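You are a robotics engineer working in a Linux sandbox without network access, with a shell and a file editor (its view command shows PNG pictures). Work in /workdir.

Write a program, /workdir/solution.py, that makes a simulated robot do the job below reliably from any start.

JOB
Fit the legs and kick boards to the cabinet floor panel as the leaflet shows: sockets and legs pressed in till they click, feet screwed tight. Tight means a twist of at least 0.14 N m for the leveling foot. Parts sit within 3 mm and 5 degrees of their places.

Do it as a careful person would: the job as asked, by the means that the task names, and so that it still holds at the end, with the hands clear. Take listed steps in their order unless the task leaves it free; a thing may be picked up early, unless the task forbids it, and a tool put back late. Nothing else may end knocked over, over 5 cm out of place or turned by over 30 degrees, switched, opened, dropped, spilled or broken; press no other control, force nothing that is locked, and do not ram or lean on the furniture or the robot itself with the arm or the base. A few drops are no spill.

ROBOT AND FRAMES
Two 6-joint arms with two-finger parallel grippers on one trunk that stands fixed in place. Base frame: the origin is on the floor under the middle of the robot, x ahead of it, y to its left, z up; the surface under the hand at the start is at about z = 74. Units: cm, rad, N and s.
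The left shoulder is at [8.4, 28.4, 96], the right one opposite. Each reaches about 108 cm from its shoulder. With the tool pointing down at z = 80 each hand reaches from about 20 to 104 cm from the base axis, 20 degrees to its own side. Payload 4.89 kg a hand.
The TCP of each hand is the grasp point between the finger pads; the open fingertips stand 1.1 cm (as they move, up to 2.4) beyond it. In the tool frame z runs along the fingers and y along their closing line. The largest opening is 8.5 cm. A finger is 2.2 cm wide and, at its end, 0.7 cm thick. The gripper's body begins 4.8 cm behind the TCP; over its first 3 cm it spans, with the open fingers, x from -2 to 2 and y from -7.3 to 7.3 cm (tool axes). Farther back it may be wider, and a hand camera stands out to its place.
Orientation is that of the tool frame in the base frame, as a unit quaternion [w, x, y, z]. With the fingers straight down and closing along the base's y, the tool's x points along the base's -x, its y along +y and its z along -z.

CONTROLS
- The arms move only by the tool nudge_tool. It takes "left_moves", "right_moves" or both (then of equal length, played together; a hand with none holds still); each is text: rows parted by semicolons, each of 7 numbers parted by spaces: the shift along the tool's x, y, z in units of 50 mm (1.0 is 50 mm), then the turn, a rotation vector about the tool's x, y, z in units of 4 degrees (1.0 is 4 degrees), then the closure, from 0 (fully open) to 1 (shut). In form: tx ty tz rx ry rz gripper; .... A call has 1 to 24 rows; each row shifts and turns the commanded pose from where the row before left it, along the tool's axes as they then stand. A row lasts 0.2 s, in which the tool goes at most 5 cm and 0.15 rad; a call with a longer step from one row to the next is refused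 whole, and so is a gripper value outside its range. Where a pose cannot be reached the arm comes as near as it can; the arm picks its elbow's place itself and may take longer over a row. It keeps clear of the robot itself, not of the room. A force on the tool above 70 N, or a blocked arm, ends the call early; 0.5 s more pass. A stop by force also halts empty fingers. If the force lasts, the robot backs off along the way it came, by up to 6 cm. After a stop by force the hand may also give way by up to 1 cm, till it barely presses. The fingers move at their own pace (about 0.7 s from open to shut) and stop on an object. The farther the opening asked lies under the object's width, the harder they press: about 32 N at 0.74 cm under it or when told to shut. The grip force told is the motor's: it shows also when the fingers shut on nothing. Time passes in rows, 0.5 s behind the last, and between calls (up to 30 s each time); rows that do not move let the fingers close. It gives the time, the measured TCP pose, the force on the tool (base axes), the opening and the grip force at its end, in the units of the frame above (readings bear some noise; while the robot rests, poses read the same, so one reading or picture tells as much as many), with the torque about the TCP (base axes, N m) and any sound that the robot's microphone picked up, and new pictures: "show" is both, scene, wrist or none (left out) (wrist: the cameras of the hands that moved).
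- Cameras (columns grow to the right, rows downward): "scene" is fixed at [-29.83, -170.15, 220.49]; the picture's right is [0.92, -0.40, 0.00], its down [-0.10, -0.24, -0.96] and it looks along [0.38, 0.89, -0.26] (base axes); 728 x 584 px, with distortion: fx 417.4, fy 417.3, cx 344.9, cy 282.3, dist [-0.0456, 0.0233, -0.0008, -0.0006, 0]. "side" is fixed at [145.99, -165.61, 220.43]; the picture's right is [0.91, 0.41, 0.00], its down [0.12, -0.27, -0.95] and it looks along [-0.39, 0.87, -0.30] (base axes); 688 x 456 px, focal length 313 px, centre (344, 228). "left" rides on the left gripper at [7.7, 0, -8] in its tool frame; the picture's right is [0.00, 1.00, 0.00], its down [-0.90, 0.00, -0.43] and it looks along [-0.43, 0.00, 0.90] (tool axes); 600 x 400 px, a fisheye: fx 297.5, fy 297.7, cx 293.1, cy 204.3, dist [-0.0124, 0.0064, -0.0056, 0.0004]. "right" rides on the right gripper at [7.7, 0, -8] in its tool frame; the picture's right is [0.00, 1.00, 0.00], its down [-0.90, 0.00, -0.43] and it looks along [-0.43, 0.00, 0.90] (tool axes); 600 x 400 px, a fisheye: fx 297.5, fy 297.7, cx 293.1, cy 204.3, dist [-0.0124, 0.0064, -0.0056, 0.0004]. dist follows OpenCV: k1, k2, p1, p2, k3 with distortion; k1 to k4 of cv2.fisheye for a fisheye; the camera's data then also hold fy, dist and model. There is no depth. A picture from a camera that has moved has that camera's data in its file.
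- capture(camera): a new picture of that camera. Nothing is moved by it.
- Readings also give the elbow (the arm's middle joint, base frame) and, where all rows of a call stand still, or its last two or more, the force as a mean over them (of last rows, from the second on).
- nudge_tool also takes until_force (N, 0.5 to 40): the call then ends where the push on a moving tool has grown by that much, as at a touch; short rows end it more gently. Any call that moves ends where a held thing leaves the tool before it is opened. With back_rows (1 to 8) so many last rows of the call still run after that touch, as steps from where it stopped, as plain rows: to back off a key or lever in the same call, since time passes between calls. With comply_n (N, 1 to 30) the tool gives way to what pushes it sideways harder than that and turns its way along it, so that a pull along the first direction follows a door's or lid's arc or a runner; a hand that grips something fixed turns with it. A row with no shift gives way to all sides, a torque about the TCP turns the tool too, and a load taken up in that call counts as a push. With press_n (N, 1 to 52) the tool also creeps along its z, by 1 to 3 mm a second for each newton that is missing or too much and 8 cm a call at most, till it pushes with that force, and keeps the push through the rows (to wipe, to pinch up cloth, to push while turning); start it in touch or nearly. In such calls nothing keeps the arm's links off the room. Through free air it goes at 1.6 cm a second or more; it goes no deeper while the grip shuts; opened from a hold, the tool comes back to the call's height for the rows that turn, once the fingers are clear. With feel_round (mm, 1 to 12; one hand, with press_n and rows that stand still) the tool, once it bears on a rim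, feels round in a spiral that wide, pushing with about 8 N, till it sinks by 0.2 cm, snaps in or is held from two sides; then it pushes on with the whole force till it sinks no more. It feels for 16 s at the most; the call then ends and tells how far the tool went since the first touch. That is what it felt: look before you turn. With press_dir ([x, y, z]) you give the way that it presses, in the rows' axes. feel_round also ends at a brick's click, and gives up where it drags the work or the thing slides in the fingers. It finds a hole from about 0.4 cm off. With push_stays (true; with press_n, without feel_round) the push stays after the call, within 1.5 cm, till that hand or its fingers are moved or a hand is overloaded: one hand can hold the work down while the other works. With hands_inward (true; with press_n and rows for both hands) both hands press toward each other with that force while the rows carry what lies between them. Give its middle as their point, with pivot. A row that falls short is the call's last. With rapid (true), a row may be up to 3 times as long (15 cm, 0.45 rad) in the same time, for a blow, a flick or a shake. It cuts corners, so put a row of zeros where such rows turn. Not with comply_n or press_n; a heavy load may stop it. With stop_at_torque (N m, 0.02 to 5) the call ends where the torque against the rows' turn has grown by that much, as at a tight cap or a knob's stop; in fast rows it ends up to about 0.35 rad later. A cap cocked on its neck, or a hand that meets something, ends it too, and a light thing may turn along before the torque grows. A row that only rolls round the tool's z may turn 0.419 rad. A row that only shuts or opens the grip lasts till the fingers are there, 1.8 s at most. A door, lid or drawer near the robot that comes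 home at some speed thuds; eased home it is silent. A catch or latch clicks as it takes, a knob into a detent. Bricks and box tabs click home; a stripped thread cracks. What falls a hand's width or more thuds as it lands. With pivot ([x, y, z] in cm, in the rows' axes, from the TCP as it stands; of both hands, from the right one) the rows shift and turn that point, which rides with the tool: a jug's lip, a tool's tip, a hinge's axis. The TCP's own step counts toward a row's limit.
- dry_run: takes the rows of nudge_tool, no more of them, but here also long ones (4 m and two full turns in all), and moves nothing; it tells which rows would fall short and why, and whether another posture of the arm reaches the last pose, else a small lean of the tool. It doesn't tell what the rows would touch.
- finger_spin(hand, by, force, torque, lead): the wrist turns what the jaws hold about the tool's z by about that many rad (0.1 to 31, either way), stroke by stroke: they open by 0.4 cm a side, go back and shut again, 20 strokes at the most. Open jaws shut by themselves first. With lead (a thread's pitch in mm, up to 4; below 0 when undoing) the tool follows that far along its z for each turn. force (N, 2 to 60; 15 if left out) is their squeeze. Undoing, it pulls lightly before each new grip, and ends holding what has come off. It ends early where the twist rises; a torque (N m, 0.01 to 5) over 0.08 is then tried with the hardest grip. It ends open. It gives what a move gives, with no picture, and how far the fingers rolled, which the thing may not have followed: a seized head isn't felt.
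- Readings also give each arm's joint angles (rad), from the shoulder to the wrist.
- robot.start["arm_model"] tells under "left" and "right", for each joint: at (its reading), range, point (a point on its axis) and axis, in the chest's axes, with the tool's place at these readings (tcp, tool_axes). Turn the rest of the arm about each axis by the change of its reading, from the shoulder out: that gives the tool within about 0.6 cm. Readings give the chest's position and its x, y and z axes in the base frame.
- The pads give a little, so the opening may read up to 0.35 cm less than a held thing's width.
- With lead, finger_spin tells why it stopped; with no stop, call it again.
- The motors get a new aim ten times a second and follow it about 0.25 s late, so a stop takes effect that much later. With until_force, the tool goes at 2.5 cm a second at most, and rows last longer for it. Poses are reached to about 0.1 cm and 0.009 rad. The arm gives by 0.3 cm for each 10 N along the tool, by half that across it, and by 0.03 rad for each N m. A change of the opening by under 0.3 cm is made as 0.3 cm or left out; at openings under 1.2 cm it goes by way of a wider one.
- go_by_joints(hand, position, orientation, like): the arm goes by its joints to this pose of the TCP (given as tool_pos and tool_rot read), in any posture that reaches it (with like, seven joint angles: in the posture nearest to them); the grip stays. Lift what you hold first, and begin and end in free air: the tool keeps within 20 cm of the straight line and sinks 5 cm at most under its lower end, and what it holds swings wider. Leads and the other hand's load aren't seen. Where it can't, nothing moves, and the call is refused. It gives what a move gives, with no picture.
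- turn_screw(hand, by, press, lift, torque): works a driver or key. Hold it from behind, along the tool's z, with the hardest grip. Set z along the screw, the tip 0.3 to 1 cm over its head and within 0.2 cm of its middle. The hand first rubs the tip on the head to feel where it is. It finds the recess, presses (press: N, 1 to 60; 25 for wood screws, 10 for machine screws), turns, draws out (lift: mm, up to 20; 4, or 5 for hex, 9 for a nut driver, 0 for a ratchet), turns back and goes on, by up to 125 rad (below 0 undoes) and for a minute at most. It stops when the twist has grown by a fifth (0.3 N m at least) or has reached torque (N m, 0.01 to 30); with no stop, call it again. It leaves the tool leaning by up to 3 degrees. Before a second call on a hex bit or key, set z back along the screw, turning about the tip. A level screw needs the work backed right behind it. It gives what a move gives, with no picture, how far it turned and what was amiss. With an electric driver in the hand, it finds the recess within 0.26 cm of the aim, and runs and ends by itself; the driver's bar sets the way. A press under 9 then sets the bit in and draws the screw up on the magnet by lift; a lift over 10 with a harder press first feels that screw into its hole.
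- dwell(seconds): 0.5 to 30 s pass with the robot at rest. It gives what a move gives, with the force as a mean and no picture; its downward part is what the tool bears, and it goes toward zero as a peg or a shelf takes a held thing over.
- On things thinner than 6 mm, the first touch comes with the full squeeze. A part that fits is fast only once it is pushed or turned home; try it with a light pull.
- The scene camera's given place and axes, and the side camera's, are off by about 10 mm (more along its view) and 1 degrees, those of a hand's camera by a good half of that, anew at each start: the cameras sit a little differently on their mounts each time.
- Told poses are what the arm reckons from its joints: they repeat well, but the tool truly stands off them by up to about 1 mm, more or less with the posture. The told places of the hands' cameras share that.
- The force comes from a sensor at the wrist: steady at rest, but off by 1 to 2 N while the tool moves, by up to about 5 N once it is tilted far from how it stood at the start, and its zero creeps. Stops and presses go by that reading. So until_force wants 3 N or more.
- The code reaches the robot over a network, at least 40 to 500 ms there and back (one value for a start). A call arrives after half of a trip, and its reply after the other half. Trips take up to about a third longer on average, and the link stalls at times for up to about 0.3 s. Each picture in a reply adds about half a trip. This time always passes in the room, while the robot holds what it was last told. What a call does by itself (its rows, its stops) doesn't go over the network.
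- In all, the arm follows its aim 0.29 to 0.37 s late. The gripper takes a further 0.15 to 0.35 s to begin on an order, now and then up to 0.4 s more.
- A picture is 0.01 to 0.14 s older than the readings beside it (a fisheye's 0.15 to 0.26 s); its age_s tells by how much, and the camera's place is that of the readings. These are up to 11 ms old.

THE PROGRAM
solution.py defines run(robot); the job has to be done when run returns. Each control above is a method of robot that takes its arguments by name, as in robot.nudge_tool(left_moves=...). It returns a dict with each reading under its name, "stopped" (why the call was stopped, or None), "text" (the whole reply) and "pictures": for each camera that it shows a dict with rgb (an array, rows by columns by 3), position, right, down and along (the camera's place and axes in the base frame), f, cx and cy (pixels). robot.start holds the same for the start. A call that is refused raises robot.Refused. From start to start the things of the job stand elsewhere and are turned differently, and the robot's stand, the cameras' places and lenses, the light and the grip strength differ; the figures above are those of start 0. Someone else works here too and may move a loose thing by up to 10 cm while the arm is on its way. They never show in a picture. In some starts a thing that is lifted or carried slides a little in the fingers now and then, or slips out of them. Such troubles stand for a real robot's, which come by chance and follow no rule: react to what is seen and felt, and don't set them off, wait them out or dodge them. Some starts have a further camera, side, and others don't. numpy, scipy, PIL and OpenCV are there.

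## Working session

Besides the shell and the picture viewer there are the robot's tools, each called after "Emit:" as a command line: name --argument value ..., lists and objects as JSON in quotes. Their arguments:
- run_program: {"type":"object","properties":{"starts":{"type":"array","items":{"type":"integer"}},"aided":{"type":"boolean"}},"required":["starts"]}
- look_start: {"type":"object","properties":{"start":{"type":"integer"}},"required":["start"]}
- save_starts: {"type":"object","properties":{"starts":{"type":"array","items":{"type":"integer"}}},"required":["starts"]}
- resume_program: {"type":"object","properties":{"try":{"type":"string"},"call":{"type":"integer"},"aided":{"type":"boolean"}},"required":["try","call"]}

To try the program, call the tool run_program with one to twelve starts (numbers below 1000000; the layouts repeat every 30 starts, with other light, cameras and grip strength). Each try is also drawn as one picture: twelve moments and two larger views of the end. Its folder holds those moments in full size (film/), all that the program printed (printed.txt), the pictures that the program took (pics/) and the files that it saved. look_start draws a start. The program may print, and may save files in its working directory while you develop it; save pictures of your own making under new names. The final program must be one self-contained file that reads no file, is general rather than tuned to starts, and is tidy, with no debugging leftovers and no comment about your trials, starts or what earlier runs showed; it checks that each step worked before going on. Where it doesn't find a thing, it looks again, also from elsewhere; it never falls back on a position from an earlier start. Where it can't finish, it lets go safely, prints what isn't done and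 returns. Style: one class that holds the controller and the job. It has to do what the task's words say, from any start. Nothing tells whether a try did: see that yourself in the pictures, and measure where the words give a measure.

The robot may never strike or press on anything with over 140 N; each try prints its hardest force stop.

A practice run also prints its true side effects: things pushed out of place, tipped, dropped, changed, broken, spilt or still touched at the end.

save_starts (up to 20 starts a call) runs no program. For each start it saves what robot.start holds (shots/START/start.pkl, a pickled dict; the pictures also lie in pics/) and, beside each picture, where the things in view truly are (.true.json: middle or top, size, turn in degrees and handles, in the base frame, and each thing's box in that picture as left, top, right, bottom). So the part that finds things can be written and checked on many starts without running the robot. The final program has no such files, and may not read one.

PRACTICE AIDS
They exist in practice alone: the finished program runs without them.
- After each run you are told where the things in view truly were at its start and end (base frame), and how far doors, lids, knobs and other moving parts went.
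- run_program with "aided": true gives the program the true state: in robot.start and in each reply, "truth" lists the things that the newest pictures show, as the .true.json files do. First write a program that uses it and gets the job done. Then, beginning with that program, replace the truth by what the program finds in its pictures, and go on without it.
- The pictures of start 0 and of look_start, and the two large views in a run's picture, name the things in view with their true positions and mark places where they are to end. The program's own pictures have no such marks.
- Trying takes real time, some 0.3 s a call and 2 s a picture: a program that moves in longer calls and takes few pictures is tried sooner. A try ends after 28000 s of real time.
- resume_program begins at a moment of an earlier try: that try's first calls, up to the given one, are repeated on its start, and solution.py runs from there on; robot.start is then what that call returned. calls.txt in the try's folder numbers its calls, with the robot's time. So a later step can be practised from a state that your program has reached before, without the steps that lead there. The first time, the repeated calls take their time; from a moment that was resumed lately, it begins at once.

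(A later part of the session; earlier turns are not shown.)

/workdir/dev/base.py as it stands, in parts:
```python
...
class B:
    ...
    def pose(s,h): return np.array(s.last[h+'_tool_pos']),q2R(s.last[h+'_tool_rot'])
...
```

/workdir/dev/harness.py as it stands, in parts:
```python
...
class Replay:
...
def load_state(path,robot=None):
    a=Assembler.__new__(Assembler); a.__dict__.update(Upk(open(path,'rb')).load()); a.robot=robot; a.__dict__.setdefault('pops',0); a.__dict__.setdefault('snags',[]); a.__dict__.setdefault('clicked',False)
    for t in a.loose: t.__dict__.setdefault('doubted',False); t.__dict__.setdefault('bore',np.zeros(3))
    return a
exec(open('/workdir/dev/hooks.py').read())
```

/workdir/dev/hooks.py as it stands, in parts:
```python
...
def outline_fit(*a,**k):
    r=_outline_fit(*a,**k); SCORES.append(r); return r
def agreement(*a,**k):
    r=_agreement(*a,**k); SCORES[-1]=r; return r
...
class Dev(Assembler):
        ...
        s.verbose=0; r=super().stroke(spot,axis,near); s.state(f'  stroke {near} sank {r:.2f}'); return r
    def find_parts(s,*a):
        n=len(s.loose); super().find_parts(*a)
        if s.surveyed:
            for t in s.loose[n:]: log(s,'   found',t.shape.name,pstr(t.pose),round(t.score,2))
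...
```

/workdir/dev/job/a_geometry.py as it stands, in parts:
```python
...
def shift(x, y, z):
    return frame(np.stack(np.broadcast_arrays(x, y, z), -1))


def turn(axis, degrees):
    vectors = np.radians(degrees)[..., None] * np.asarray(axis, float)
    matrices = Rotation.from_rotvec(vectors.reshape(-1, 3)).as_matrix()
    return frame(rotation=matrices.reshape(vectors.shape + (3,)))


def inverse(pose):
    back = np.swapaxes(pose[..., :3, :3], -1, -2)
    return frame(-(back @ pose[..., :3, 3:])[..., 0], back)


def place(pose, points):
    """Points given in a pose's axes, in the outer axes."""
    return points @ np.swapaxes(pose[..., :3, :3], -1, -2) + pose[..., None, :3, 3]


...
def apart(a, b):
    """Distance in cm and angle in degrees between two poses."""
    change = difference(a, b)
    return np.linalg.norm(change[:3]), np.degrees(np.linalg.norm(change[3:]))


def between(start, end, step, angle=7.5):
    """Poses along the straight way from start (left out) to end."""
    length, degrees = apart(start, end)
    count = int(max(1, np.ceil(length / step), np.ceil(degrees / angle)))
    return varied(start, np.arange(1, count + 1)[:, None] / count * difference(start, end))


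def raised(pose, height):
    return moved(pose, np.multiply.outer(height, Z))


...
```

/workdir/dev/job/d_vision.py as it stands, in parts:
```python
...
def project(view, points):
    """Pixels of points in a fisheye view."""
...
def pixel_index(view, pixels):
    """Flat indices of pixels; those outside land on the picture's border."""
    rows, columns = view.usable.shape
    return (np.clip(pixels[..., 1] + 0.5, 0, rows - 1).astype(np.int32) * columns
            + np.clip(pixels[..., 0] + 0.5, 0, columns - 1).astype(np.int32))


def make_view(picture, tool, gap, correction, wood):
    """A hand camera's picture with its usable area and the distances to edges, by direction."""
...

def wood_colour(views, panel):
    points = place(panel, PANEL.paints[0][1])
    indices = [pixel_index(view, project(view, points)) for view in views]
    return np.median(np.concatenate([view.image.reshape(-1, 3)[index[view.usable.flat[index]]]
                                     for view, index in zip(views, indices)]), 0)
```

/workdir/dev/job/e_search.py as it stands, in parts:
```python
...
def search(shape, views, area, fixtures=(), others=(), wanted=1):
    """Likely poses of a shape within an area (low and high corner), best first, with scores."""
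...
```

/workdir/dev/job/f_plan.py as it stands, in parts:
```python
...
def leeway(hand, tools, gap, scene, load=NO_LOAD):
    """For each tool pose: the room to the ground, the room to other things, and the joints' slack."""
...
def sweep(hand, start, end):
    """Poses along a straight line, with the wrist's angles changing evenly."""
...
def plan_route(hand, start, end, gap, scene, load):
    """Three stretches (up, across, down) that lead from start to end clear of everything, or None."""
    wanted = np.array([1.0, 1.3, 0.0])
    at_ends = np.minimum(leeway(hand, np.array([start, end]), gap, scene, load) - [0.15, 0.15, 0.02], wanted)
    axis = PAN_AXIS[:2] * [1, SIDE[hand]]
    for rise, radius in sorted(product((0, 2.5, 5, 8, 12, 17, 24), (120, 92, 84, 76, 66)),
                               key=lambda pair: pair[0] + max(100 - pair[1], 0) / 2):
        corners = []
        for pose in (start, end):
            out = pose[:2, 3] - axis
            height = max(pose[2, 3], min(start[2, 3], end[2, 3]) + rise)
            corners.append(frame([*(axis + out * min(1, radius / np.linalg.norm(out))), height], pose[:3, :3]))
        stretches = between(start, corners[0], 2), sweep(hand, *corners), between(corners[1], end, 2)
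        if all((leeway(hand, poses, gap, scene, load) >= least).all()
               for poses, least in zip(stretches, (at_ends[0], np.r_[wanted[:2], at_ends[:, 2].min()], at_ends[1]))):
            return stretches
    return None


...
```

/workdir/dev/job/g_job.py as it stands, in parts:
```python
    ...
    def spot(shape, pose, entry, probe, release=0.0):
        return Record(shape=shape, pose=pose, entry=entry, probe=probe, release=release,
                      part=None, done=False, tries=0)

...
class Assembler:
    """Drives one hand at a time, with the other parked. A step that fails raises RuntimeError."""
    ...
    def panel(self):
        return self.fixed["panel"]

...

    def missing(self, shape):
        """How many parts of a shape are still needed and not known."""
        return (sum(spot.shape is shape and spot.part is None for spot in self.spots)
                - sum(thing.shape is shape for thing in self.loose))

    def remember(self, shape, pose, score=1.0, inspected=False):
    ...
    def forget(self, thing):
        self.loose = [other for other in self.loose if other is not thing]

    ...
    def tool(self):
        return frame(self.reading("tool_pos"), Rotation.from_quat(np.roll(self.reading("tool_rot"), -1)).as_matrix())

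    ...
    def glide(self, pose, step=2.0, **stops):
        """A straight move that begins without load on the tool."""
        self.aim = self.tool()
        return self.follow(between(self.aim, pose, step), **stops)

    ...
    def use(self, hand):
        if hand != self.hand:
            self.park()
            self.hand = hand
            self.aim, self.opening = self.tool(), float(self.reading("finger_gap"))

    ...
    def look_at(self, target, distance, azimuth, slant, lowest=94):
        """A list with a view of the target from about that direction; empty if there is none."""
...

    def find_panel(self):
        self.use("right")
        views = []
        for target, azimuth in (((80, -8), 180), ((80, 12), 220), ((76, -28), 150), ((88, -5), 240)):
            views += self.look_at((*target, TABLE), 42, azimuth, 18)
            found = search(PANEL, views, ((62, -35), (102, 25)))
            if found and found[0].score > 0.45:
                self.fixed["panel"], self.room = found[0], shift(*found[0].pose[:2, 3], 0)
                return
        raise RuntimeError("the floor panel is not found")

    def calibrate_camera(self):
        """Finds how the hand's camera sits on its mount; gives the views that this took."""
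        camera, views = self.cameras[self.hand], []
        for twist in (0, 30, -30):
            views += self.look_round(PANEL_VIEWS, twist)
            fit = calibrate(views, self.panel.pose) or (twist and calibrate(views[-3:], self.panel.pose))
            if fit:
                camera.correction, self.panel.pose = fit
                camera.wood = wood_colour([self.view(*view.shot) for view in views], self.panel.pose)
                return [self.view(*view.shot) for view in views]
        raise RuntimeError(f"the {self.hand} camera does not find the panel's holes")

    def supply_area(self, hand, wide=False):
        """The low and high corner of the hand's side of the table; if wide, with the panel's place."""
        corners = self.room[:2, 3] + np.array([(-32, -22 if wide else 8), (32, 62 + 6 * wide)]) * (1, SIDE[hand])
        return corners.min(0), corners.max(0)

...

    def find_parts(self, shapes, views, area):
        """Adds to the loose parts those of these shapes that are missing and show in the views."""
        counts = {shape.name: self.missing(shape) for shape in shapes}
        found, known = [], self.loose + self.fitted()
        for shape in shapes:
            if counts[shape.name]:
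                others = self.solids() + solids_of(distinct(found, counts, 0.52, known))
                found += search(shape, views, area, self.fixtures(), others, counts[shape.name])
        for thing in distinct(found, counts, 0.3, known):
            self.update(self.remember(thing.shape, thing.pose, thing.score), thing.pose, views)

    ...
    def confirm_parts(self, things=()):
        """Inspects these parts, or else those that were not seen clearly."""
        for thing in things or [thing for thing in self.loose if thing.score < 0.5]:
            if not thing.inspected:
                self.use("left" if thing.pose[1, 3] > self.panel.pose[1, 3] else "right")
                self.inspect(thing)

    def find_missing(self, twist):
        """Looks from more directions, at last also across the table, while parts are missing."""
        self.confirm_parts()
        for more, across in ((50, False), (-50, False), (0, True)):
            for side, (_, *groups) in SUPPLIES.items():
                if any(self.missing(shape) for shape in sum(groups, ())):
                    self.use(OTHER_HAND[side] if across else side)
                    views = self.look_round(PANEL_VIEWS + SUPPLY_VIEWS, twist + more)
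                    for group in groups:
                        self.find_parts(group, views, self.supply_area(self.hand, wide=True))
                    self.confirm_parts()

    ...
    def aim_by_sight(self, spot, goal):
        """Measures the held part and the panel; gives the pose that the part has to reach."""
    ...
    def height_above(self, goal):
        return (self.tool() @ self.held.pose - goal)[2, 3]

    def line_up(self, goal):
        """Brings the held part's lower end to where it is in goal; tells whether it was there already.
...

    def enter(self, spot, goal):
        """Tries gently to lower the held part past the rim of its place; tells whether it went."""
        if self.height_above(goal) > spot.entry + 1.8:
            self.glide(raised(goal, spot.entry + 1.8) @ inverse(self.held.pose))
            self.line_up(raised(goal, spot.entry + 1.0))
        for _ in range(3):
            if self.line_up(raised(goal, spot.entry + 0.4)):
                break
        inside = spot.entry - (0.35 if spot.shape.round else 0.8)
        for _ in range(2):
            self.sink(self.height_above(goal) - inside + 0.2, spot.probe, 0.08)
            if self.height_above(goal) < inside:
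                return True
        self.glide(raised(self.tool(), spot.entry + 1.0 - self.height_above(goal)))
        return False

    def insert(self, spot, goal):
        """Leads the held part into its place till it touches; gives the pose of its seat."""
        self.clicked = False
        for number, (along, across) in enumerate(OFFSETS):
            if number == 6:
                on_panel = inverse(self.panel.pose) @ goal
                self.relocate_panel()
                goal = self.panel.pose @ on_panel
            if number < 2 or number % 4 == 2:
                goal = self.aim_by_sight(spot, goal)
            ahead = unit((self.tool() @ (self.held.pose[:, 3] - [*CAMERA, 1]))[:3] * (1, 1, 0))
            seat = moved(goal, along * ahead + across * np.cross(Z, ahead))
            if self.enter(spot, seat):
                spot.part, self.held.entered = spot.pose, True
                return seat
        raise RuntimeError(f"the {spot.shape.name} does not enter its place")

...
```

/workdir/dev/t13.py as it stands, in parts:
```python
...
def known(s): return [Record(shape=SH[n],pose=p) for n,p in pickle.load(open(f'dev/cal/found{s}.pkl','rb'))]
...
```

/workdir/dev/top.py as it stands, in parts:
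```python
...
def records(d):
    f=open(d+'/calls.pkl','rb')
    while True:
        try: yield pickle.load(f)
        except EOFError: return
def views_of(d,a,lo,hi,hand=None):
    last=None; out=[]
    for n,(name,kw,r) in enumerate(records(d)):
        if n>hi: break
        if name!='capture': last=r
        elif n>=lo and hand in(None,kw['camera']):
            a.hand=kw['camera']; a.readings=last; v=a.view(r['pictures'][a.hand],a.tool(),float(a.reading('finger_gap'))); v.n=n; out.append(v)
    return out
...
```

```bash
cd /workdir/dev; python3 - <<'E'
p='job/g_job.py'; s=open(p).read()
def rep(a,b):
    global s
    assert s.count(a)==1,(a,s.count(a)); s=s.replace(a,b)
a=s.index('    def find_panel('); b=s.index('    def calibrate_camera(')
s=s[:a]+'''    def find_panel(self):
        """Finds the panel roughly. The camera is not calibrated yet, so each view is taken by itself."""
        self.use("right")
        for target, azimuth in (((80, -8), 180), ((80, 12), 220), ((76, -28), 150), ((88, -5), 240)):
            for view in self.look_at((*target, TABLE), 42, azimuth, 18):
                self.cameras[self.hand].wood = likely_wood(view, shift(*target, TABLE + 2))
                views = [self.view(*view.shot)]
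                found = search(PANEL, views, ((62, -35), (102, 25)))
                if found and outline_fit(PANEL, found[0].pose, views) > 0.5:
                    found[0].pose = max(found[0].pose @ turn(Z, np.array([0.0, 180.0])),
                                        key=lambda pose: agreement(PANEL, pose, views))
                    self.fixed["panel"], self.room = found[0], shift(*found[0].pose[:2, 3], 0)
                    return
        raise RuntimeError("the floor panel is not found")

'''+s[b:]
rep('''                camera.wood = wood_colour([self.view(*view.shot) for view in views], self.panel.pose)
''','''                camera.wood = np.median([*colours([self.view(*view.shot) for view in views],
                                                  place(self.panel.pose, PANEL.paints[0][1]))], 0)
'''.replace('[*colours(','colours(').replace('))], 0)',')), 0)').replace('                                                  place','                                                place'))
open(p,'w').write(s)
p='job/d_vision.py'; s=open(p).read()
a=s.index('def wood_colour(')
s=s[:a]+'''def colours(views, points):
    """The colours of the points, in all views that show them."""
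    indices = [pixel_index(view, project(view, points)) for view in views]
    return np.concatenate([view.image.reshape(-1, 3)[index[view.usable.flat[index]]]
                           for view, index in zip(views, indices)])


def likely_wood(view, middle):
    """The usual colour of the yellower things that lie round a place on the table."""
    found = colours([view], place(middle, np.mgrid[-14:14, -22:22, 0:1].reshape(3, -1).T))
    yellow = found @ (1, 1, -2)
    return np.median(found[yellow >= np.percentile(yellow, 35)], 0)
'''
open(p,'w').write(s)
E
grep -n -A2 'camera.wood = ' job/g_job.py
cat > t42.py <<'E'
from top import *
import json
def test(tag,shot,T,ref=''):
    P=shift(*T['centre'])@turn(Z,T['yaw']+90.)
    v=make_view(*shot,np.eye(4),np.array([220.,193,137])); w=likely_wood(v,shift(80,-8,76)); v=make_view(*shot,np.eye(4),w)
    f=search(PANEL,[v],((62,-35),(102,25)))
    if not f: print(tag,'NONE'); return
    ag=[agreement(PANEL,p,[v]) for p in f[0].pose@turn(Z,np.array([0.,180]))]
    print(tag,f'{f[0].score:.2f} of {outline_fit(PANEL,f[0].pose,[v]):.2f} {np.array(apart(P,f[0].pose))}',np.array(ag),w.round(),ref,flush=True)
for d in sorted(glob.glob('../runs/024*')+glob.glob('../runs/019*')):
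    a=Assembler(Replay(d)); V=views_of(d,a,0,4)
    T=[t for n,(k,kw,r) in zip(range(3),records(d)) for t in r.get('truth',[]) if 'panel' in t['name']][0]
    F=sorted(glob.glob(d+'/st_*'))
    test(d[-12:],V[0].shot,T,F and load_state(F[0]).cameras['right'].wood.round())
E
python3 t42.py
```

```text
246:                camera.wood = np.median(colours([self.view(*view.shot) for view in views],
247-                                                place(self.panel.pose, PANEL.paints[0][1])), 0)
248-                return [self.view(*view.shot) for view in views]
/019_start40 0.74 of 0.74 [0.35 0.1 ] [0.74 0.18] [255. 245. 173.] [255. 239. 175.]
/019_start44 0.76 of 0.77 [0.48 0.71] [0.77 0.19] [195. 161. 105.] [206. 174. 122.]
/019_start46 0.82 of 0.82 [0.62 0.24] [0.82 0.2 ] [213. 184. 130.] [240. 211. 155.]
/019_start47 0.49 of 0.82 [1.23 0.75] [0.82 0.2 ] [218. 178. 112.] [235. 199. 133.]
/019_start49 0.71 of 0.80 [0.62 0.63] [0.8 0.2] [212. 188. 135.] [222. 200. 151.]
/019_start50 0.47 of 0.79 [1.23 0.4 ] [0.79 0.19] [202. 176. 120.] [206. 184. 134.]
/019_start51 0.79 of 0.79 [0.5 0.3] [0.79 0.2 ] [210. 174. 109.] [207. 175. 109.]
/019_start53 0.72 of 0.73 [0.36 0.54] [0.72 0.18] [194. 172. 118.] [227. 209. 160.]
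/019_start54 0.80 of 0.80 [1.16 0.91] [0.8 0.2] [243. 218. 150.] [253. 235. 176.]
/019_start55 0.59 of 0.74 [0.42 0.99] [0.7  0.18] [215. 164. 106.] [254. 209. 144.]
/019_start57 0.73 of 0.76 [0.5  0.37] [0.73 0.19] [201. 172. 120.] [227. 201. 158.]
/019_start59 0.78 of 0.82 [0.9  0.38] [0.82 0.19] [228. 196. 141.] [226. 198. 152.]
024_start101 0.80 of 0.80 [1.12 1.58] [0.8  0.19] [213. 193. 138.] [238. 223. 169.]
024_start102 0.49 of 0.82 [0.79 0.63] [0.82 0.2 ] [222. 205. 155.] []
024_start103 0.75 of 0.76 [0.38 0.26] [0.75 0.18] [217. 189. 126.] [234. 209. 155.]
024_start104 0.61 of 0.80 [0.59 0.74] [0.8 0.2] [183. 155. 100.] [190. 166. 118.]
024_start108 0.65 of 0.72 [0.42 0.25] [0.65 0.17] [200. 158.  92.] [226. 191. 122.]
024_start116 0.73 of 0.83 [0.97 0.73] [0.83 0.21] [205. 170. 105.] [224. 191. 128.]
024_start118 0.75 of 0.75 [0.19 0.72] [0.75 0.18] [243. 206. 140.] [251. 213. 147.]
/024_start81 0.84 of 0.84 [0.36 0.68] [0.84 0.2 ] [225. 198. 135.] [224. 203. 148.]
/024_start87 0.45 of 0.72 [1.2  0.86] [0.45 0.17] [252. 217. 156.] [254. 235. 182.]
/024_start93 0.42 of 0.72 [1.49 0.41] [0.69 0.18] [158. 133.  88.] []
/024_start95 0.72 of 0.72 [0.33 0.11] [0.72 0.18] [223. 189. 128.] [251. 221. 159.]
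/024_start99 0.60 of 0.80 [0.95 1.06] [0.8 0.2] [226. 211. 148.] [224. 213. 154.]
```

```bash
cd /workdir/runs; grep -E 'TROUBLE|plan |inspect|take|enter False|=====|part |pop|LOST|held d|missing|drag|found|survey|pushed|release' 024_start87/log.txt | awk '/===== front/,/===== side/' | cut -c1-210 | head -90
```

```text
[ 200  526.0    97] ===== front board [-12.3    1.33]
[ 200  526.0    97] plan right front board [ 82.09 -41.97  79.3 ] tilt 0.1 az -0.0 cost 0.3 final True open 3.2 lean 0->0 cam [-8.37 -0.   11.39] tcp [-0.67  0.    3.39] goal [71.56 -7.48 79.92] (0.0s)
[ 206  541.6    97] take [ 82.1  -42.    79.29] tilt 0.3 az -0.0 moved [0.03 0.2 ] score [0.77] gap 1.2 28.6 F [ 0.3 -0.8  0.2] | truth d [0.1  0.02 0.01] yaw 0.0 tilt 0
[ 210  550.1    97]   held d [ 0.16 -0.03  2.46] [-0.11 -1.28 -0.25] score [0.21 0.43 0.63] | truth d [ 0.03 -0.    0.16] yaw -90.0 tilt 1
[ 211  553.0    97]   sound heard: pop, pop
[ 216  561.0    98] enter False 1.01 lined [-0.    0.01  0.02] [-1.11  0.76  0.06]
[ 218  563.0    98]   held d [ 0.34 -0.04  1.48] [ 0.73 -3.57 -0.08] score [0.29 0.33 0.4  0.21 0.   0.   0.29 0.14 0.   0.   0.   0.24 0.18 0.27] | truth d [ 0.74  0.4  -0.78] yaw -90.0 tilt 9
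[ 230  591.4   102]   held d [ 0.09 -0.01 -0.04] [-0.1   0.6  -0.14] score [0.44 0.46 0.44] | truth d [ 0.38  0.56 -0.88] yaw -90.0 tilt 7
[ 240  609.8   102]   release at 4.95
[ 244  617.9   103]   part front board False 0.07 
[ 244  617.9   103] TROUBLE the front board is not at its place
[ 244  617.9   103] ===== leg [8.5 9.5]
[ 246  622.0   104]   part leg True 0.69 [-0.1  -0.    0.04] tilt 0.5 az 0.0
[ 252  643.3   104]   pushed True
[ 254  645.5   104]   part leg True 0.7 [-0.06  0.    0.04] tilt 0.1 az 0.0
[ 254  645.5   104] ===== leg [ 8.5 -9.5]
[ 256  648.5   104]   part leg True 0.7 [-0.02 -0.01 -0.09] tilt 0.4 az -0.0
[ 262  667.2   104]   pushed True
[ 264  669.2   105]   part leg True 0.68 [-0.04  0.   -0.08] tilt 0.5 az 0.0
[ 264  669.2   105] ===== leg [-8.5  9.5]
[ 266  672.7   105]   part leg True 0.68 [-0.04  0.01  0.13] tilt 0.1 az 0.0
[ 270  684.8   105]   pushed True
[ 272  687.0   106]   part leg True 0.69 [-0.05 -0.03 -0.06] tilt 0.4 az -0.0
[ 272  687.0   106] ===== leg [-8.5 -9.5]
[ 274  690.1   106]   part leg True 0.72 [-0.05 -0.    0.15] tilt 0.2 az 0.0
[ 278  702.1   106]   pushed True
[ 280  704.4   106]   part leg True 0.69 [-0.06 -0.    0.01] tilt 0.3 az -0.0
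[ 280  704.4   106] ===== front board [-12.3    1.33]
[ 296  737.1   120] survey right panel:0.49 rack:0.47 leaflet:0.82 tray:0.77
[ 312  779.2   127]    found front board [104.46   5.32  77.92] tilt 30.0 az -3.4 0.36
[ 328  829.5   133] inspect False front board [104.46   5.32  77.92] tilt 30.0 az -3.4 0.36 bore 0.00 moved [0. 0.] | truth d [37.32 13.57 -1.8 ] yaw -90.0 tilt 109
[ 345  866.4   139]    found front board [104.82   5.27  78.8 ] tilt 32.8 az -4.7 0.47
[ 361  914.6   145] inspect False front board [104.82   5.27  78.8 ] tilt 32.8 az -4.7 0.47 bore 0.00 moved [0. 0.] | truth d [37.62 13.56 -1.02] yaw -90.0 tilt 109
[ 378  950.4   151] missing {'front board': 1}
[ 378  950.4   151] TROUBLE no front board is found
[ 378  950.4   151] ===== front board [-12.3    1.33]
[ 395  994.7   166]    found front board [105.01   5.31  78.65] tilt 31.6 az -5.3 0.37
[ 395  994.7   166] survey right panel:0.49 rack:0.47 leaflet:0.82 tray:0.77
[ 411 1049.7   172] inspect False front board [105.01   5.31  78.65] tilt 31.6 az -5.3 0.37 bore 0.00 moved [0. 0.] | truth d [37.84 13.57 -1.12] yaw -90.0 tilt 109
[ 465 1187.4   192] missing {'front board': 1}
[ 465 1187.4   192] TROUBLE no front board is found
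[ 465 1187.4   192] ===== front board [-12.3    1.33]
[ 482 1230.4   210]    found front board [104.3    5.29  78.15] tilt 31.9 az -4.3 0.39
[ 482 1230.4   210] survey right panel:0.49 rack:0.47 leaflet:0.82 tray:0.77
[ 498 1286.9   217] inspect False front board [104.3    5.29  78.15] tilt 31.9 az -4.3 0.39 bore 0.00 moved [0. 0.] | truth d [37.12 13.57 -1.63] yaw -90.0 tilt 109
[ 515 1326.0   223]    found front board [ 70.21 -10.84  76.11] tilt 88.3 az -0.0 0.37
[ 529 1370.8   232] inspect False front board [ 70.21 -10.84  76.11] tilt 88.3 az -0.0 0.37 bore 0.00 moved [0. 0.] | truth d [ 0.73 -2.47  0.33] yaw -90.0 tilt 109
[ 545 1403.1   239]    found front board [ 88.85 -54.26  78.08] tilt 0.2 az -178.3 0.39
[ 560 1448.5   247] inspect False front board [ 88.85 -54.26  78.08] tilt 0.2 az -178.3 0.39 bore 0.00 moved [0. 0.] | truth d [ 19.53 -48.48  -0.32] yaw -90.0 tilt 109
[ 577 1486.5   253]    found front board [70.01 -8.36 76.04] tilt 99.8 az 179.7 0.42
[ 581 1500.1   255] inspect True front board [70.23 -8.39 76.04] tilt 104.5 az 179.7 0.56 bore 0.00 moved [0.21 4.69] | truth d [ 0.17 -0.01  0.18] yaw -90.0 tilt 109
[ 581 1500.1   255] missing {}
[ 581 1500.1   255] plan right front board [70.23 -8.39 76.04] tilt 104.5 az 179.7 cost 9.7 final False open 6.1 lean 55->50 cam [10.83  5.74 10.98] tcp [10.83  4.56 -0.06] goal [ 82.22 -35.77  79.27] (0.1s)
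[ 587 1518.5   255] take [70.2  -8.35 75.92] tilt 108.3 az 180.0 moved [0.14 3.81] score [0.59] gap 4.08 28.6 F [-0.8 -0.1 -0.9] | truth d [-0.02  0.05  0.  ] yaw -90.0 tilt 109
[ 592 1531.7   256]   held d [ 0.03 -0.03  0.1 ] [ 0.27 -0.17  0.03] score [0.62 0.63 0.63] | truth d [0.04 0.06 0.04] yaw -180.0 tilt 1
[ 596 1541.2   256] plan right front board [ 82.22 -35.77  79.27] tilt 0.1 az -179.9 cost 0.2 final True open 3.2 lean 0->0 cam [11.03 -0.   11.39] tcp [3.33 0.   3.39] goal [73.57 -7.5  79.93] (0.0s)
[ 601 1552.6   256] take [ 82.3  -35.8   79.28] tilt 0.2 az -180.0 moved [0.09 0.22] score [0.75] gap 1.2 29.1 F [-0.3 -1.   0.9] | truth d [ 0.1  -0.02 -0.02] yaw -180.0 tilt 0
[ 605 1561.0   256]   held d [ 0.    0.01 -0.03] [ 0.23 -0.04 -0.04] score [0.68 0.68 0.68] | truth d [0.07 0.01 0.02] yaw -90.0 tilt 0
[ 613 1581.1   257]   release at 0.00
[ 615 1585.0   257] ===== side board [  1.36 -13.3 ]
```

```bash
cd /workdir/runs; python3 - <<'E'
import glob,re
import numpy as np
for f in sorted(glob.glob('01[5-9]*/log.txt')+glob.glob('024*/log.txt')):
    sh=''
    for l in open(f):
        if '=====' in l: sh=l.split('=====')[1].split('[')[0]
        m=re.search(r'held d \[(.*?)\] \[(.*?)\] score \[(.*?)\]',l)
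        if m:
            d=np.array(m[1].split(),float); r=np.array(m[2].split(),float)
            if np.linalg.norm(d)>.6 or abs(r[1])>6: print(f[:12],l[1:5],sh,d,r,max(map(float,m[3].split())),l.split('|')[-1].strip())
        if 'LOST' in l: print(f[:12],l[1:5],sh,'LOST')
E
```

```text
016_start56/  172  leg  LOST
017_start38/  231  side board  LOST
017_start63/  264  connector  LOST
019_start53/   80  socket  [ 0.11 -0.08  0.14] [ 0.17 -6.95  0.27] 0.59 truth d [-0.03 -0.01 -0.02] yaw 39.0 tilt 7
019_start59/  114  leg  LOST
019_start59/  185  leg  LOST
019_start59/  340  foot  [ 0.06 -0.05  0.66] [ 0.02  0.13 -0.  ] 0.76 truth d [ 0.05 -0.01  0.04] yaw -125.0 tilt 0
024_start103  110  leg  LOST
024_start104  194  front board  [0.18 0.09 1.77] [-0.31 -2.83 -0.25] 0.66 truth d [ 0.06 -0.02  0.46] yaw -90.0 tilt 1
024_start104  241  connector  LOST
024_start108  577  foot  LOST
024_start87/  210  front board  [ 0.16 -0.03  2.46] [-0.11 -1.28 -0.25] 0.63 truth d [ 0.03 -0.    0.16] yaw -90.0 tilt 1
024_start87/  218  front board  [ 0.34 -0.04  1.48] [ 0.73 -3.57 -0.08] 0.4 truth d [ 0.74  0.4  -0.78] yaw -90.0 tilt 9
```

```bash
cd /workdir/dev; python3 - <<'E'
from top import *
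for d,lo,hi in (('024_start87',204,218),('024_start104',188,196)):
    for n,(name,kw,r) in enumerate(records('../runs/'+d)):
        if lo<=n<=hi and name!='capture':
            T=[(t['centre'],t['yaw'],t['tilt']) for t in r.get('truth',[]) if 'board' in t['name'] and 'rack' not in t['name']]
            print(n,len(list(kw.values())[0].split(';')),r['right_tool_pos'],r['right_contact_force'],r['right_wrist_torque'],r['right_finger_gap'],r['right_grasp_force'],T)
E
```

```text
204 3 [81.4, -42.06, 88.76] [-0.2, -0.5, -0.2] [0.09, -0.05, 0.02] 3.25 0.0 [([82.0, -39.4, 79.3], 0.0, 0), ([89.7, -51.5, 78.1], 1.0, 0)]
205 15 [81.46, -42.07, 82.6] [-0.1, -0.5, 0.4] [0.09, -0.03, 0.01] 3.25 0.0 [([82.0, -39.4, 79.3], 0.0, 0), ([89.7, -51.5, 78.1], 1.0, 0)]
206 2 [81.46, -42.07, 82.61] [0.3, -0.8, 0.2] [0.1, -0.19, 0.0] 1.2 28.6 [([82.0, -39.4, 79.3], 0.0, 0), ([89.7, -51.5, 78.1], 1.0, 0)]
207 9 [81.41, -42.06, 86.61] [-0.2, -0.8, -1.7] [0.13, -0.03, 0.01] 1.2 28.8 [([81.9, -39.4, 80.7], 0.0, 0), ([89.7, -51.5, 78.1], 1.0, 0)]
208 4 [81.47, -42.06, 94.61] [-0.2, -0.6, -2.2] [0.12, -0.05, -0.01] 1.2 29.3 [([81.9, -39.5, 88.6], 0.0, 0), ([89.7, -51.5, 78.1], 1.0, 0)]
209 17 [67.2, -6.82, 91.74] [0.0, -0.5, -1.8] [0.08, -0.02, 0.01] 1.2 28.5 [([69.8, -7.3, 85.8], -90.0, 1), ([89.7, -51.5, 78.1], 1.0, 0)]
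211 7 [71.36, -6.89, 92.06] [-5.9, 0.8, -0.5] [-0.01, 0.17, 0.03] 1.23 29.3 [([73.4, -7.4, 85.7], -90.0, 8), ([89.7, -51.5, 78.1], 1.0, 0)]
212 3 [71.66, -6.91, 92.15] [-6.7, 0.9, 0.6] [0.01, 0.18, -0.02] 1.23 29.2 [([73.6, -7.4, 85.8], -91.0, 9), ([89.7, -51.5, 78.1], 1.0, 0)]
213 3 [71.62, -6.92, 92.13] [-5.3, 0.3, -0.1] [0.13, 0.14, -0.1] 1.23 29.1 [([73.5, -7.4, 85.8], -90.0, 9), ([89.7, -51.5, 78.1], 1.0, 0)]
214 21 [71.55, -6.96, 91.62] [-4.5, 0.5, -1.8] [0.12, 0.16, -0.02] 1.23 28.9 [([73.5, -7.5, 85.2], -90.0, 9), ([89.7, -51.5, 78.1], 1.0, 0)]
215 15 [71.57, -6.97, 91.62] [-3.6, 0.3, -1.7] [0.12, 0.17, -0.02] 1.23 28.7 [([73.5, -7.5, 85.2], -90.0, 10), ([89.7, -51.5, 78.1], 1.0, 0)]
216 3 [71.67, -6.97, 92.72] [-2.1, 0.4, -1.9] [0.12, 0.15, -0.02] 1.23 28.2 [([73.5, -7.5, 86.3], -90.0, 10), ([89.7, -51.5, 78.1], 1.0, 0)]
217 6 [67.06, -7.06, 94.18] [-0.4, -0.4, -1.4] [0.07, -0.08, 0.01] 1.23 28.5 [([69.0, -7.5, 87.7], -90.0, 9), ([89.7, -51.5, 78.1], 1.0, 0)]
188 3 [77.03, -42.4, 88.69] [-0.7, -0.1, 0.1] [0.02, -0.11, 0.0] 3.25 0.0 [([77.7, -39.8, 79.3], 0.0, 0), ([73.8, -51.6, 78.1], 0.0, 0)]
189 15 [77.1, -42.37, 82.69] [0.0, 0.3, -0.3] [-0.04, -0.01, -0.01] 3.25 0.1 [([77.7, -39.8, 79.3], 0.0, 0), ([73.8, -51.6, 78.1], 0.0, 0)]
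190 2 [77.11, -42.37, 82.7] [0.0, 0.0, 0.0] [-0.05, -0.06, -0.06] 1.2 36.4 [([77.7, -39.7, 79.3], 0.0, 0), ([73.8, -51.6, 78.1], 0.0, 0)]
191 9 [77.1, -42.39, 86.66] [-0.1, 0.0, -2.6] [0.0, -0.01, -0.02] 1.2 37.0 [([77.6, -39.7, 81.4], 0.0, 1), ([73.8, -51.6, 78.1], 0.0, 0)]
192 2 [77.1, -42.37, 89.14] [-0.4, 0.2, -3.6] [-0.04, -0.06, -0.03] 1.2 37.2 [([77.7, -39.7, 84.0], 0.0, 1), ([73.8, -51.6, 78.1], 0.0, 0)]
193 16 [64.59, -6.2, 92.04] [0.3, -0.7, -2.3] [0.11, 0.03, 0.0] 1.2 36.3 [([67.2, -6.6, 86.4], -90.0, 1), ([73.8, -51.6, 78.1], 0.0, 0)]
195 7 [68.82, -6.37, 91.56] [-0.2, 0.1, -2.1] [0.0, -0.17, 0.05] 1.2 36.9 [([71.5, -6.8, 86.0], -91.0, 1), ([73.8, -51.6, 78.1], 0.0, 0)]
196 3 [68.87, -6.28, 91.42] [-0.7, -0.2, -2.1] [0.02, -0.09, -0.01] 1.2 37.0 [([71.5, -6.7, 85.8], -90.0, 1), ([73.8, -51.6, 78.1], 0.0, 0)]
```

```bash
cd /workdir/dev; python3 - <<'E'
p='job/g_job.py'; s=open(p).read()
def rep(a,b):
    global s
    assert s.count(a)==1,(a,s.count(a)); s=s.replace(a,b)
rep('''    def enter(self, spot, goal):
        """Tries gently to lower the held part past the rim of its place; tells whether it went."""
        if self.height_above(goal) > spot.entry + 1.8:
            self.glide(raised(goal, spot.entry + 1.8) @ inverse(self.held.pose))
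            self.line_up(raised(goal, spot.entry + 1.0))
''','''    def approach(self, spot, goal):
        """Brings the held part upright over its place; but first up, if it has slid down in the fingers."""
        if self.height_above(goal) < spot.entry + 1.8:
            self.glide(raised(self.tool(), spot.entry + 2.5 - self.height_above(goal)))
        self.glide(raised(goal, spot.entry + 1.8) @ inverse(self.held.pose))
        self.line_up(raised(goal, spot.entry + 1.0))

    def enter(self, spot, goal):
        """Tries gently to lower the held part past the rim of its place; tells whether it went."""
''')
rep('''                goal = self.aim_by_sight(spot, goal)
''','''                goal = self.aim_by_sight(spot, goal)
                self.approach(spot, goal)
''')
rep('''        return (sum(spot.shape is shape and spot.part is None for spot in self.spots)
                - sum(thing.shape is shape for thing in self.loose))
''','''        return max(0, sum(spot.shape is shape and spot.part is None for spot in self.spots)
                   - sum(thing.shape is shape for thing in self.loose))
''')
rep('''    def find_parts(self, shapes, views, area):
        """Adds to the loose parts those of these shapes that are missing and show in the views."""
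        counts = {shape.name: self.missing(shape) for shape in shapes}
''','''    def find_parts(self, shapes, views, area, spare=0):
        """Adds to the loose parts the best finds for the missing ones of these shapes, and so many spare."""
        counts = {shape.name: self.missing(shape) and self.missing(shape) + spare for shape in shapes}
''')
rep('''        """Inspects these parts, or else those that were not seen clearly."""
        for thing in things or [thing for thing in self.loose if thing.score < 0.5]:
            if not thing.inspected:
''','''        """Inspects these parts, or else those that were not seen clearly. Finds beyond need are dropped."""
        for thing in things or [thing for thing in self.loose if thing.score < 0.5]:
            sure = sum(other.shape is thing.shape and (other.inspected or other.score >= 0.5) and other is not thing
                       for other in self.loose)
            if sure >= self.needed(thing.shape):
                self.forget(thing)
            elif not thing.inspected:
''')
rep('''    def missing(self, shape):
        """How many parts of a shape are still needed and not known."""
        return max(0, sum(spot.shape is shape and spot.part is None for spot in self.spots)
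                   - sum(thing.shape is shape for thing in self.loose))
''','''    def needed(self, shape):
        return sum(spot.shape is shape and spot.part is None for spot in self.spots)

    def missing(self, shape):
        """How many parts of a shape are still needed and not known."""
        return max(0, self.needed(shape) - sum(thing.shape is shape for thing in self.loose))
''')
rep("self.supply_area(self.hand, wide=True))","self.supply_area(self.hand, wide=True), spare=2)")
open(p,'w').write(s)
p='job/f_plan.py'; s=open(p).read()
rep('''    """Three stretches (up, across, down) that lead from start to end clear of everything, or None."""
    wanted = np.array([1.0, 1.3, 0.0])
''','''    """Three stretches (up, across, down) that lead from start to end clear of everything, or None.

    On the way across there is room for a load to slide down in the fingers.
    """
    wanted, sags = np.array([1.0, 1.3, 0.0]), np.array([0, -2.5] if len(load) else [0])
''')
rep('''        stretches = between(start, corners[0], 2), sweep(hand, *corners), between(corners[1], end, 2)
        if all((leeway(hand, poses, gap, scene, load) >= least).all()
               for poses, least in zip(stretches, (at_ends[0], np.r_[wanted[:2], at_ends[:, 2].min()], at_ends[1]))):
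            return stretches
''','''        up, across, down = between(start, corners[0], 2), sweep(hand, *corners), between(corners[1], end, 2)
        if all((leeway(hand, poses, gap, scene, load) >= least).all() for poses, least in (
                (up, at_ends[0]), (down, at_ends[1]),
                (raised(across[:, None], sags), np.r_[wanted[:2], at_ends[:, 2].min() - 0.1]))):
            return up, across, down
''')
open(p,'w').write(s)
p='hooks.py'; s=open(p).read()
rep('''    def find_parts(s,*a):
        n=len(s.loose); super().find_parts(*a)''','''    def find_parts(s,*a,**k):
        n=len(s.loose); super().find_parts(*a,**k)''')
open(p,'w').write(s)
E
grep -n "at_ends" job/f_plan.py
```

```text
241:    at_ends = np.minimum(leeway(hand, np.array([start, end]), gap, scene, load) - [0.15, 0.15, 0.02], wanted)
252:                (up, at_ends[0]), (down, at_ends[1]),
253:                (raised(across[:, None], sags), np.r_[wanted[:2], at_ends[:, 2].min() - 0.1]))):
```

```bash
cd /workdir/dev; python3 - <<'E'
p='job/f_plan.py'; s=open(p).read()
def rep(a,b):
    global s
    assert s.count(a)==1,(a,s.count(a)); s=s.replace(a,b)
rep("wanted, sags = np.array([1.0, 1.3, 0.0]), np.array([0, -2.5] if len(load) else [0])","wanted, sag = np.array([1.0, 1.3, 0.0]), 2.5 if len(load) else 0")
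rep('''        if all((leeway(hand, poses, gap, scene, load) >= least).all() for poses, least in (
                (up, at_ends[0]), (down, at_ends[1]),
                (raised(across[:, None], sags), np.r_[wanted[:2], at_ends[:, 2].min() - 0.1]))):
            return up, across, down
''','''        demands = ((up, at_ends[0]), (across, np.r_[wanted[:2], at_ends[:, 2].min()]), (down, at_ends[1]),
                   (raised(across, -sag), np.array([0.5, 0.5, -np.inf])))
        if all((leeway(hand, poses, gap, scene, load) >= least).all() for poses, least in demands):
            return up, across, down
''')
open(p,'w').write(s)
E
python3 judge.py '../runs/024*'; cd ../runs; for d in 024*; do echo $d $(grep -c 'enter False' $d/log.txt) $(grep -c 'heard: pop' $d/log.txt) $(grep -c 'screwed False' $d/log.txt) $(grep -c 'inspect False' $d/log.txt) $(grep -c drag $d/log.txt); done;  grep -h -B1 -A1 'squared' 024*/log.txt | grep squared | cut -c1-100; grep -h 'STOP' 024*/log.txt | grep -v torque | grep -v 'gap 0.0' | cut -c1-170 | head -30
```

```text
24_start101 37 front [-0.02  0.04  0.28] side [ 0.06  0.03 -0.22] connector [0.04 0.11 0.28]
24_start103 51 front [-0.03 -0.04  0.25] side [ 0.   -0.05 -0.09] connector [-0.   -0.04  0.16]
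24_start104 50 front [-0.03 -0.02  0.41] side [0.   0.07 0.24] connector [0.11 0.04 0.41]
24_start108 58 front [ 0.08  0.02 -0.08] side [ 0.02  0.07 -0.08] connector [ 0.08  0.12 -0.08]
24_start116 51 front [-0.05 -0.04 -0.05] side [ 0.05 -0.02 -0.13] connector [-0.09  0.04  0.28]
24_start118 43 front [ 0.07  0.01 -0.15] side [-0.04 -0.05 -0.15] connector [ 0.07  0.01 -0.15]
024_start81 24 front [ 0.04 -0.05  0.2 ] side [ 0.08 -0.03  0.12] connector [0.12 0.01 0.12]
024_start87 78 front [-0.   -0.03  0.33] side [-0.02  0.02  0.16] connector [ 0.11 -0.05  1.33]
024_start95 39 front [ 0.05 -0.02  0.23] side [ 0.05 -0.01 -0.35] connector [0.12 0.05 0.57]
024_start99 39 front [-0.04  0.02  0.2 ] side [-0.07 -0.04  0.2 ] connector [-0.   -0.03  0.12]
024_start101 0 0 0 0 0
024_start102 0 0 0 0 0
024_start103 1 0 0 0 0
024_start104 2 0 0 0 0
024_start108 7 0 0 1 0
024_start116 0 0 0 0 0
024_start118 2 0 0 0 0
024_start81 0 0 0 0 0
024_start87 1 1 0 6 0
024_start93 0 0 0 0 0
024_start95 4 0 0 0 0
024_start99 0 0 0 0 0
[ 302  830.7   143] squared twist 0.0 at [-11.62 -12.66   5.  ] panel [78.4, -7.0, 74.9] -173.0
[ 305  834.0   126] squared twist 0.0 at [-11.58 -12.79   5.  ] panel [83.6, -9.1, 74.9] -91.0
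[ 352  872.4   166] squared twist 1.0 at [-11.69 -12.6    5.  ] panel [81.2, -8.2, 74.9] -91.0
[ 396 1161.0   164] squared twist 0.0 at [-11.52 -12.57   5.  ] panel [83.7, -8.8, 74.9] -90.0
[ 332  877.5   165] squared twist 0.0 at [-11.82 -12.67   5.  ] panel [80.6, -8.8, 74.9] -91.0
[ 357 1051.8   176] squared twist 0.0 at [-11.47 -12.73   5.  ] panel [77.5, 2.6, 74.9] -180.0
[ 282  761.6   106] squared twist 0.0 at [-11.62 -12.68   5.  ] panel [78.7, -8.8, 74.9] -90.0
[ 671 1723.1   264] squared twist 0.0 at [-11.69 -12.61   5.  ] panel [85.9, -8.9, 74.9] -90.0
[ 350  887.3   138] squared twist 1.0 at [-11.63 -12.61   5.  ] panel [83.4, 1.9, 74.9] -89.0
[ 285  719.1   106] squared twist 0.0 at [-11.69 -12.71   5.  ] panel [78.8, -3.8, 74.9] -90.0
[ 146  431.9   124]   row STOP err [0.34 0.24] r p [76.19 -8.94 79.09] F [ 0.3 -0.1  0.1] T [ 0.02  0.06 -0.02] gap 3.12 in row 13 (right hand): force; 's line, as far al
[ 246  679.8   119]   row STOP err [0.41 0.31] r p [ 68.26 -33.17  81.28] F [ 1.6 -0.7 -1.3] T [ 0.11  0.19 -0.08] gap 4.08 in row 13 (right hand): force; 's line, as far
[ 275  698.9   150]   row STOP err [0.34 0.15] r p [ 88.87 -36.22  78.04] F [0.6 0.  0.1] T [ 0.02 -0.04  0.01] gap 4.31 in row 14 (right hand): force; 's line, as far al
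[ 293  745.2   158]   row STOP err [0.16 0.11] r p [ 69.12 -36.16  77.75] F [-2.   0.4 -0.2] T [-0.09 -0.12  0.  ] gap 4.31 in row 14 (right hand): force; 's line, as far
[ 133  369.2   113]   row STOP err [0.64 0.48] r p [80.45 -5.54 78.86] F [ 0.  -0.2  1.6] T [0.09 0.   0.  ] gap 3.17 in row 12 (right hand): force; 's line, as far along
[ 176  485.4   134]   row STOP err [0.37 0.53] r p [ 74.83 -30.94  78.51] F [0.8 0.4 0.7] T [-0.06  0.09  0.01] gap 3.17 in row 14 (right hand): force; 's line, as far al
[ 221  601.5   152]   row STOP err [0.49 0.13] r p [ 68.72 -31.33  78.56] F [ 0.3 -1.   0.4] T [0.12 0.08 0.01] gap 3.17 in row 13 (right hand): force; 's line, as far al
[ 145  460.8   124]   row STOP err [0.53 0.28] r p [ 68.47 -20.61  78.53] F [0.1 0.2 0.3] T [0.   0.04 0.01] gap 3.16 in row 11 (right hand): force; 's line, as far along
[ 230  695.3   154]   row STOP err [0.26 0.28] r p [ 68.01 -20.78  78.86] F [0.9 0.5 0.3] T [-0.03  0.05  0.04] gap 3.13 in row 14 (right hand): force; 's line, as far al
[ 316  934.8   169]   row STOP err [0.39 0.32] r p [ 67.64 -25.87  83.  ] F [-2.   1.1  1.8] T [-0.11 -0.18 -0.11] gap 4.28 in row 13 (right hand): force; 's line, as far
[ 248  628.0   104]   row STOP err [0.59 0.43] r p [94.02  0.64 87.37] F [ 0.  -0.2  0.5] T [ 0.05 -0.02  0.12] gap 1.6 in row 13 (right hand): force; 's line, as far alo
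[ 258  654.5   104]   row STOP err [0.57 0.11] r p [ 94.94 -18.34  87.31] F [-0.1  0.2  0.8] T [ 0.04 -0.04  0.03] gap 1.6 in row 14 (right hand): force; 's line, as far 
[ 268  679.0   105]   row STOP err [0.66 0.4 ] r p [77.53  0.67 87.28] F [-0.5  0.1  1.6] T [ 0.03 -0.09  0.02] gap 1.56 in row 13 (right hand): force; 's line, as far al
[ 276  696.3   106]   row STOP err [0.66 0.3 ] r p [ 77.45 -18.27  87.3 ] F [0.3 0.  1.7] T [ 0.05 -0.02  0.  ] gap 1.6 in row 13 (right hand): force; 's line, as far alo
[ 594 1536.8   256]   row STOP err [0.36 0.15] r p [ 71.41 -40.36  79.29] F [-2.3 -2.8 -3.7] T [ 0.54 -0.01 -0.28] gap 4.08 in row 12 (right hand): force; 's line, as far
[ 250  631.7   104]   row STOP err [0.23 0.38] r p [ 67.87 -30.19  78.03] F [-0.6 -0.1  2.7] T [ 0.   -0.35  0.07] gap 4.32 in row 14 (right hand): force; 's line, as far
```

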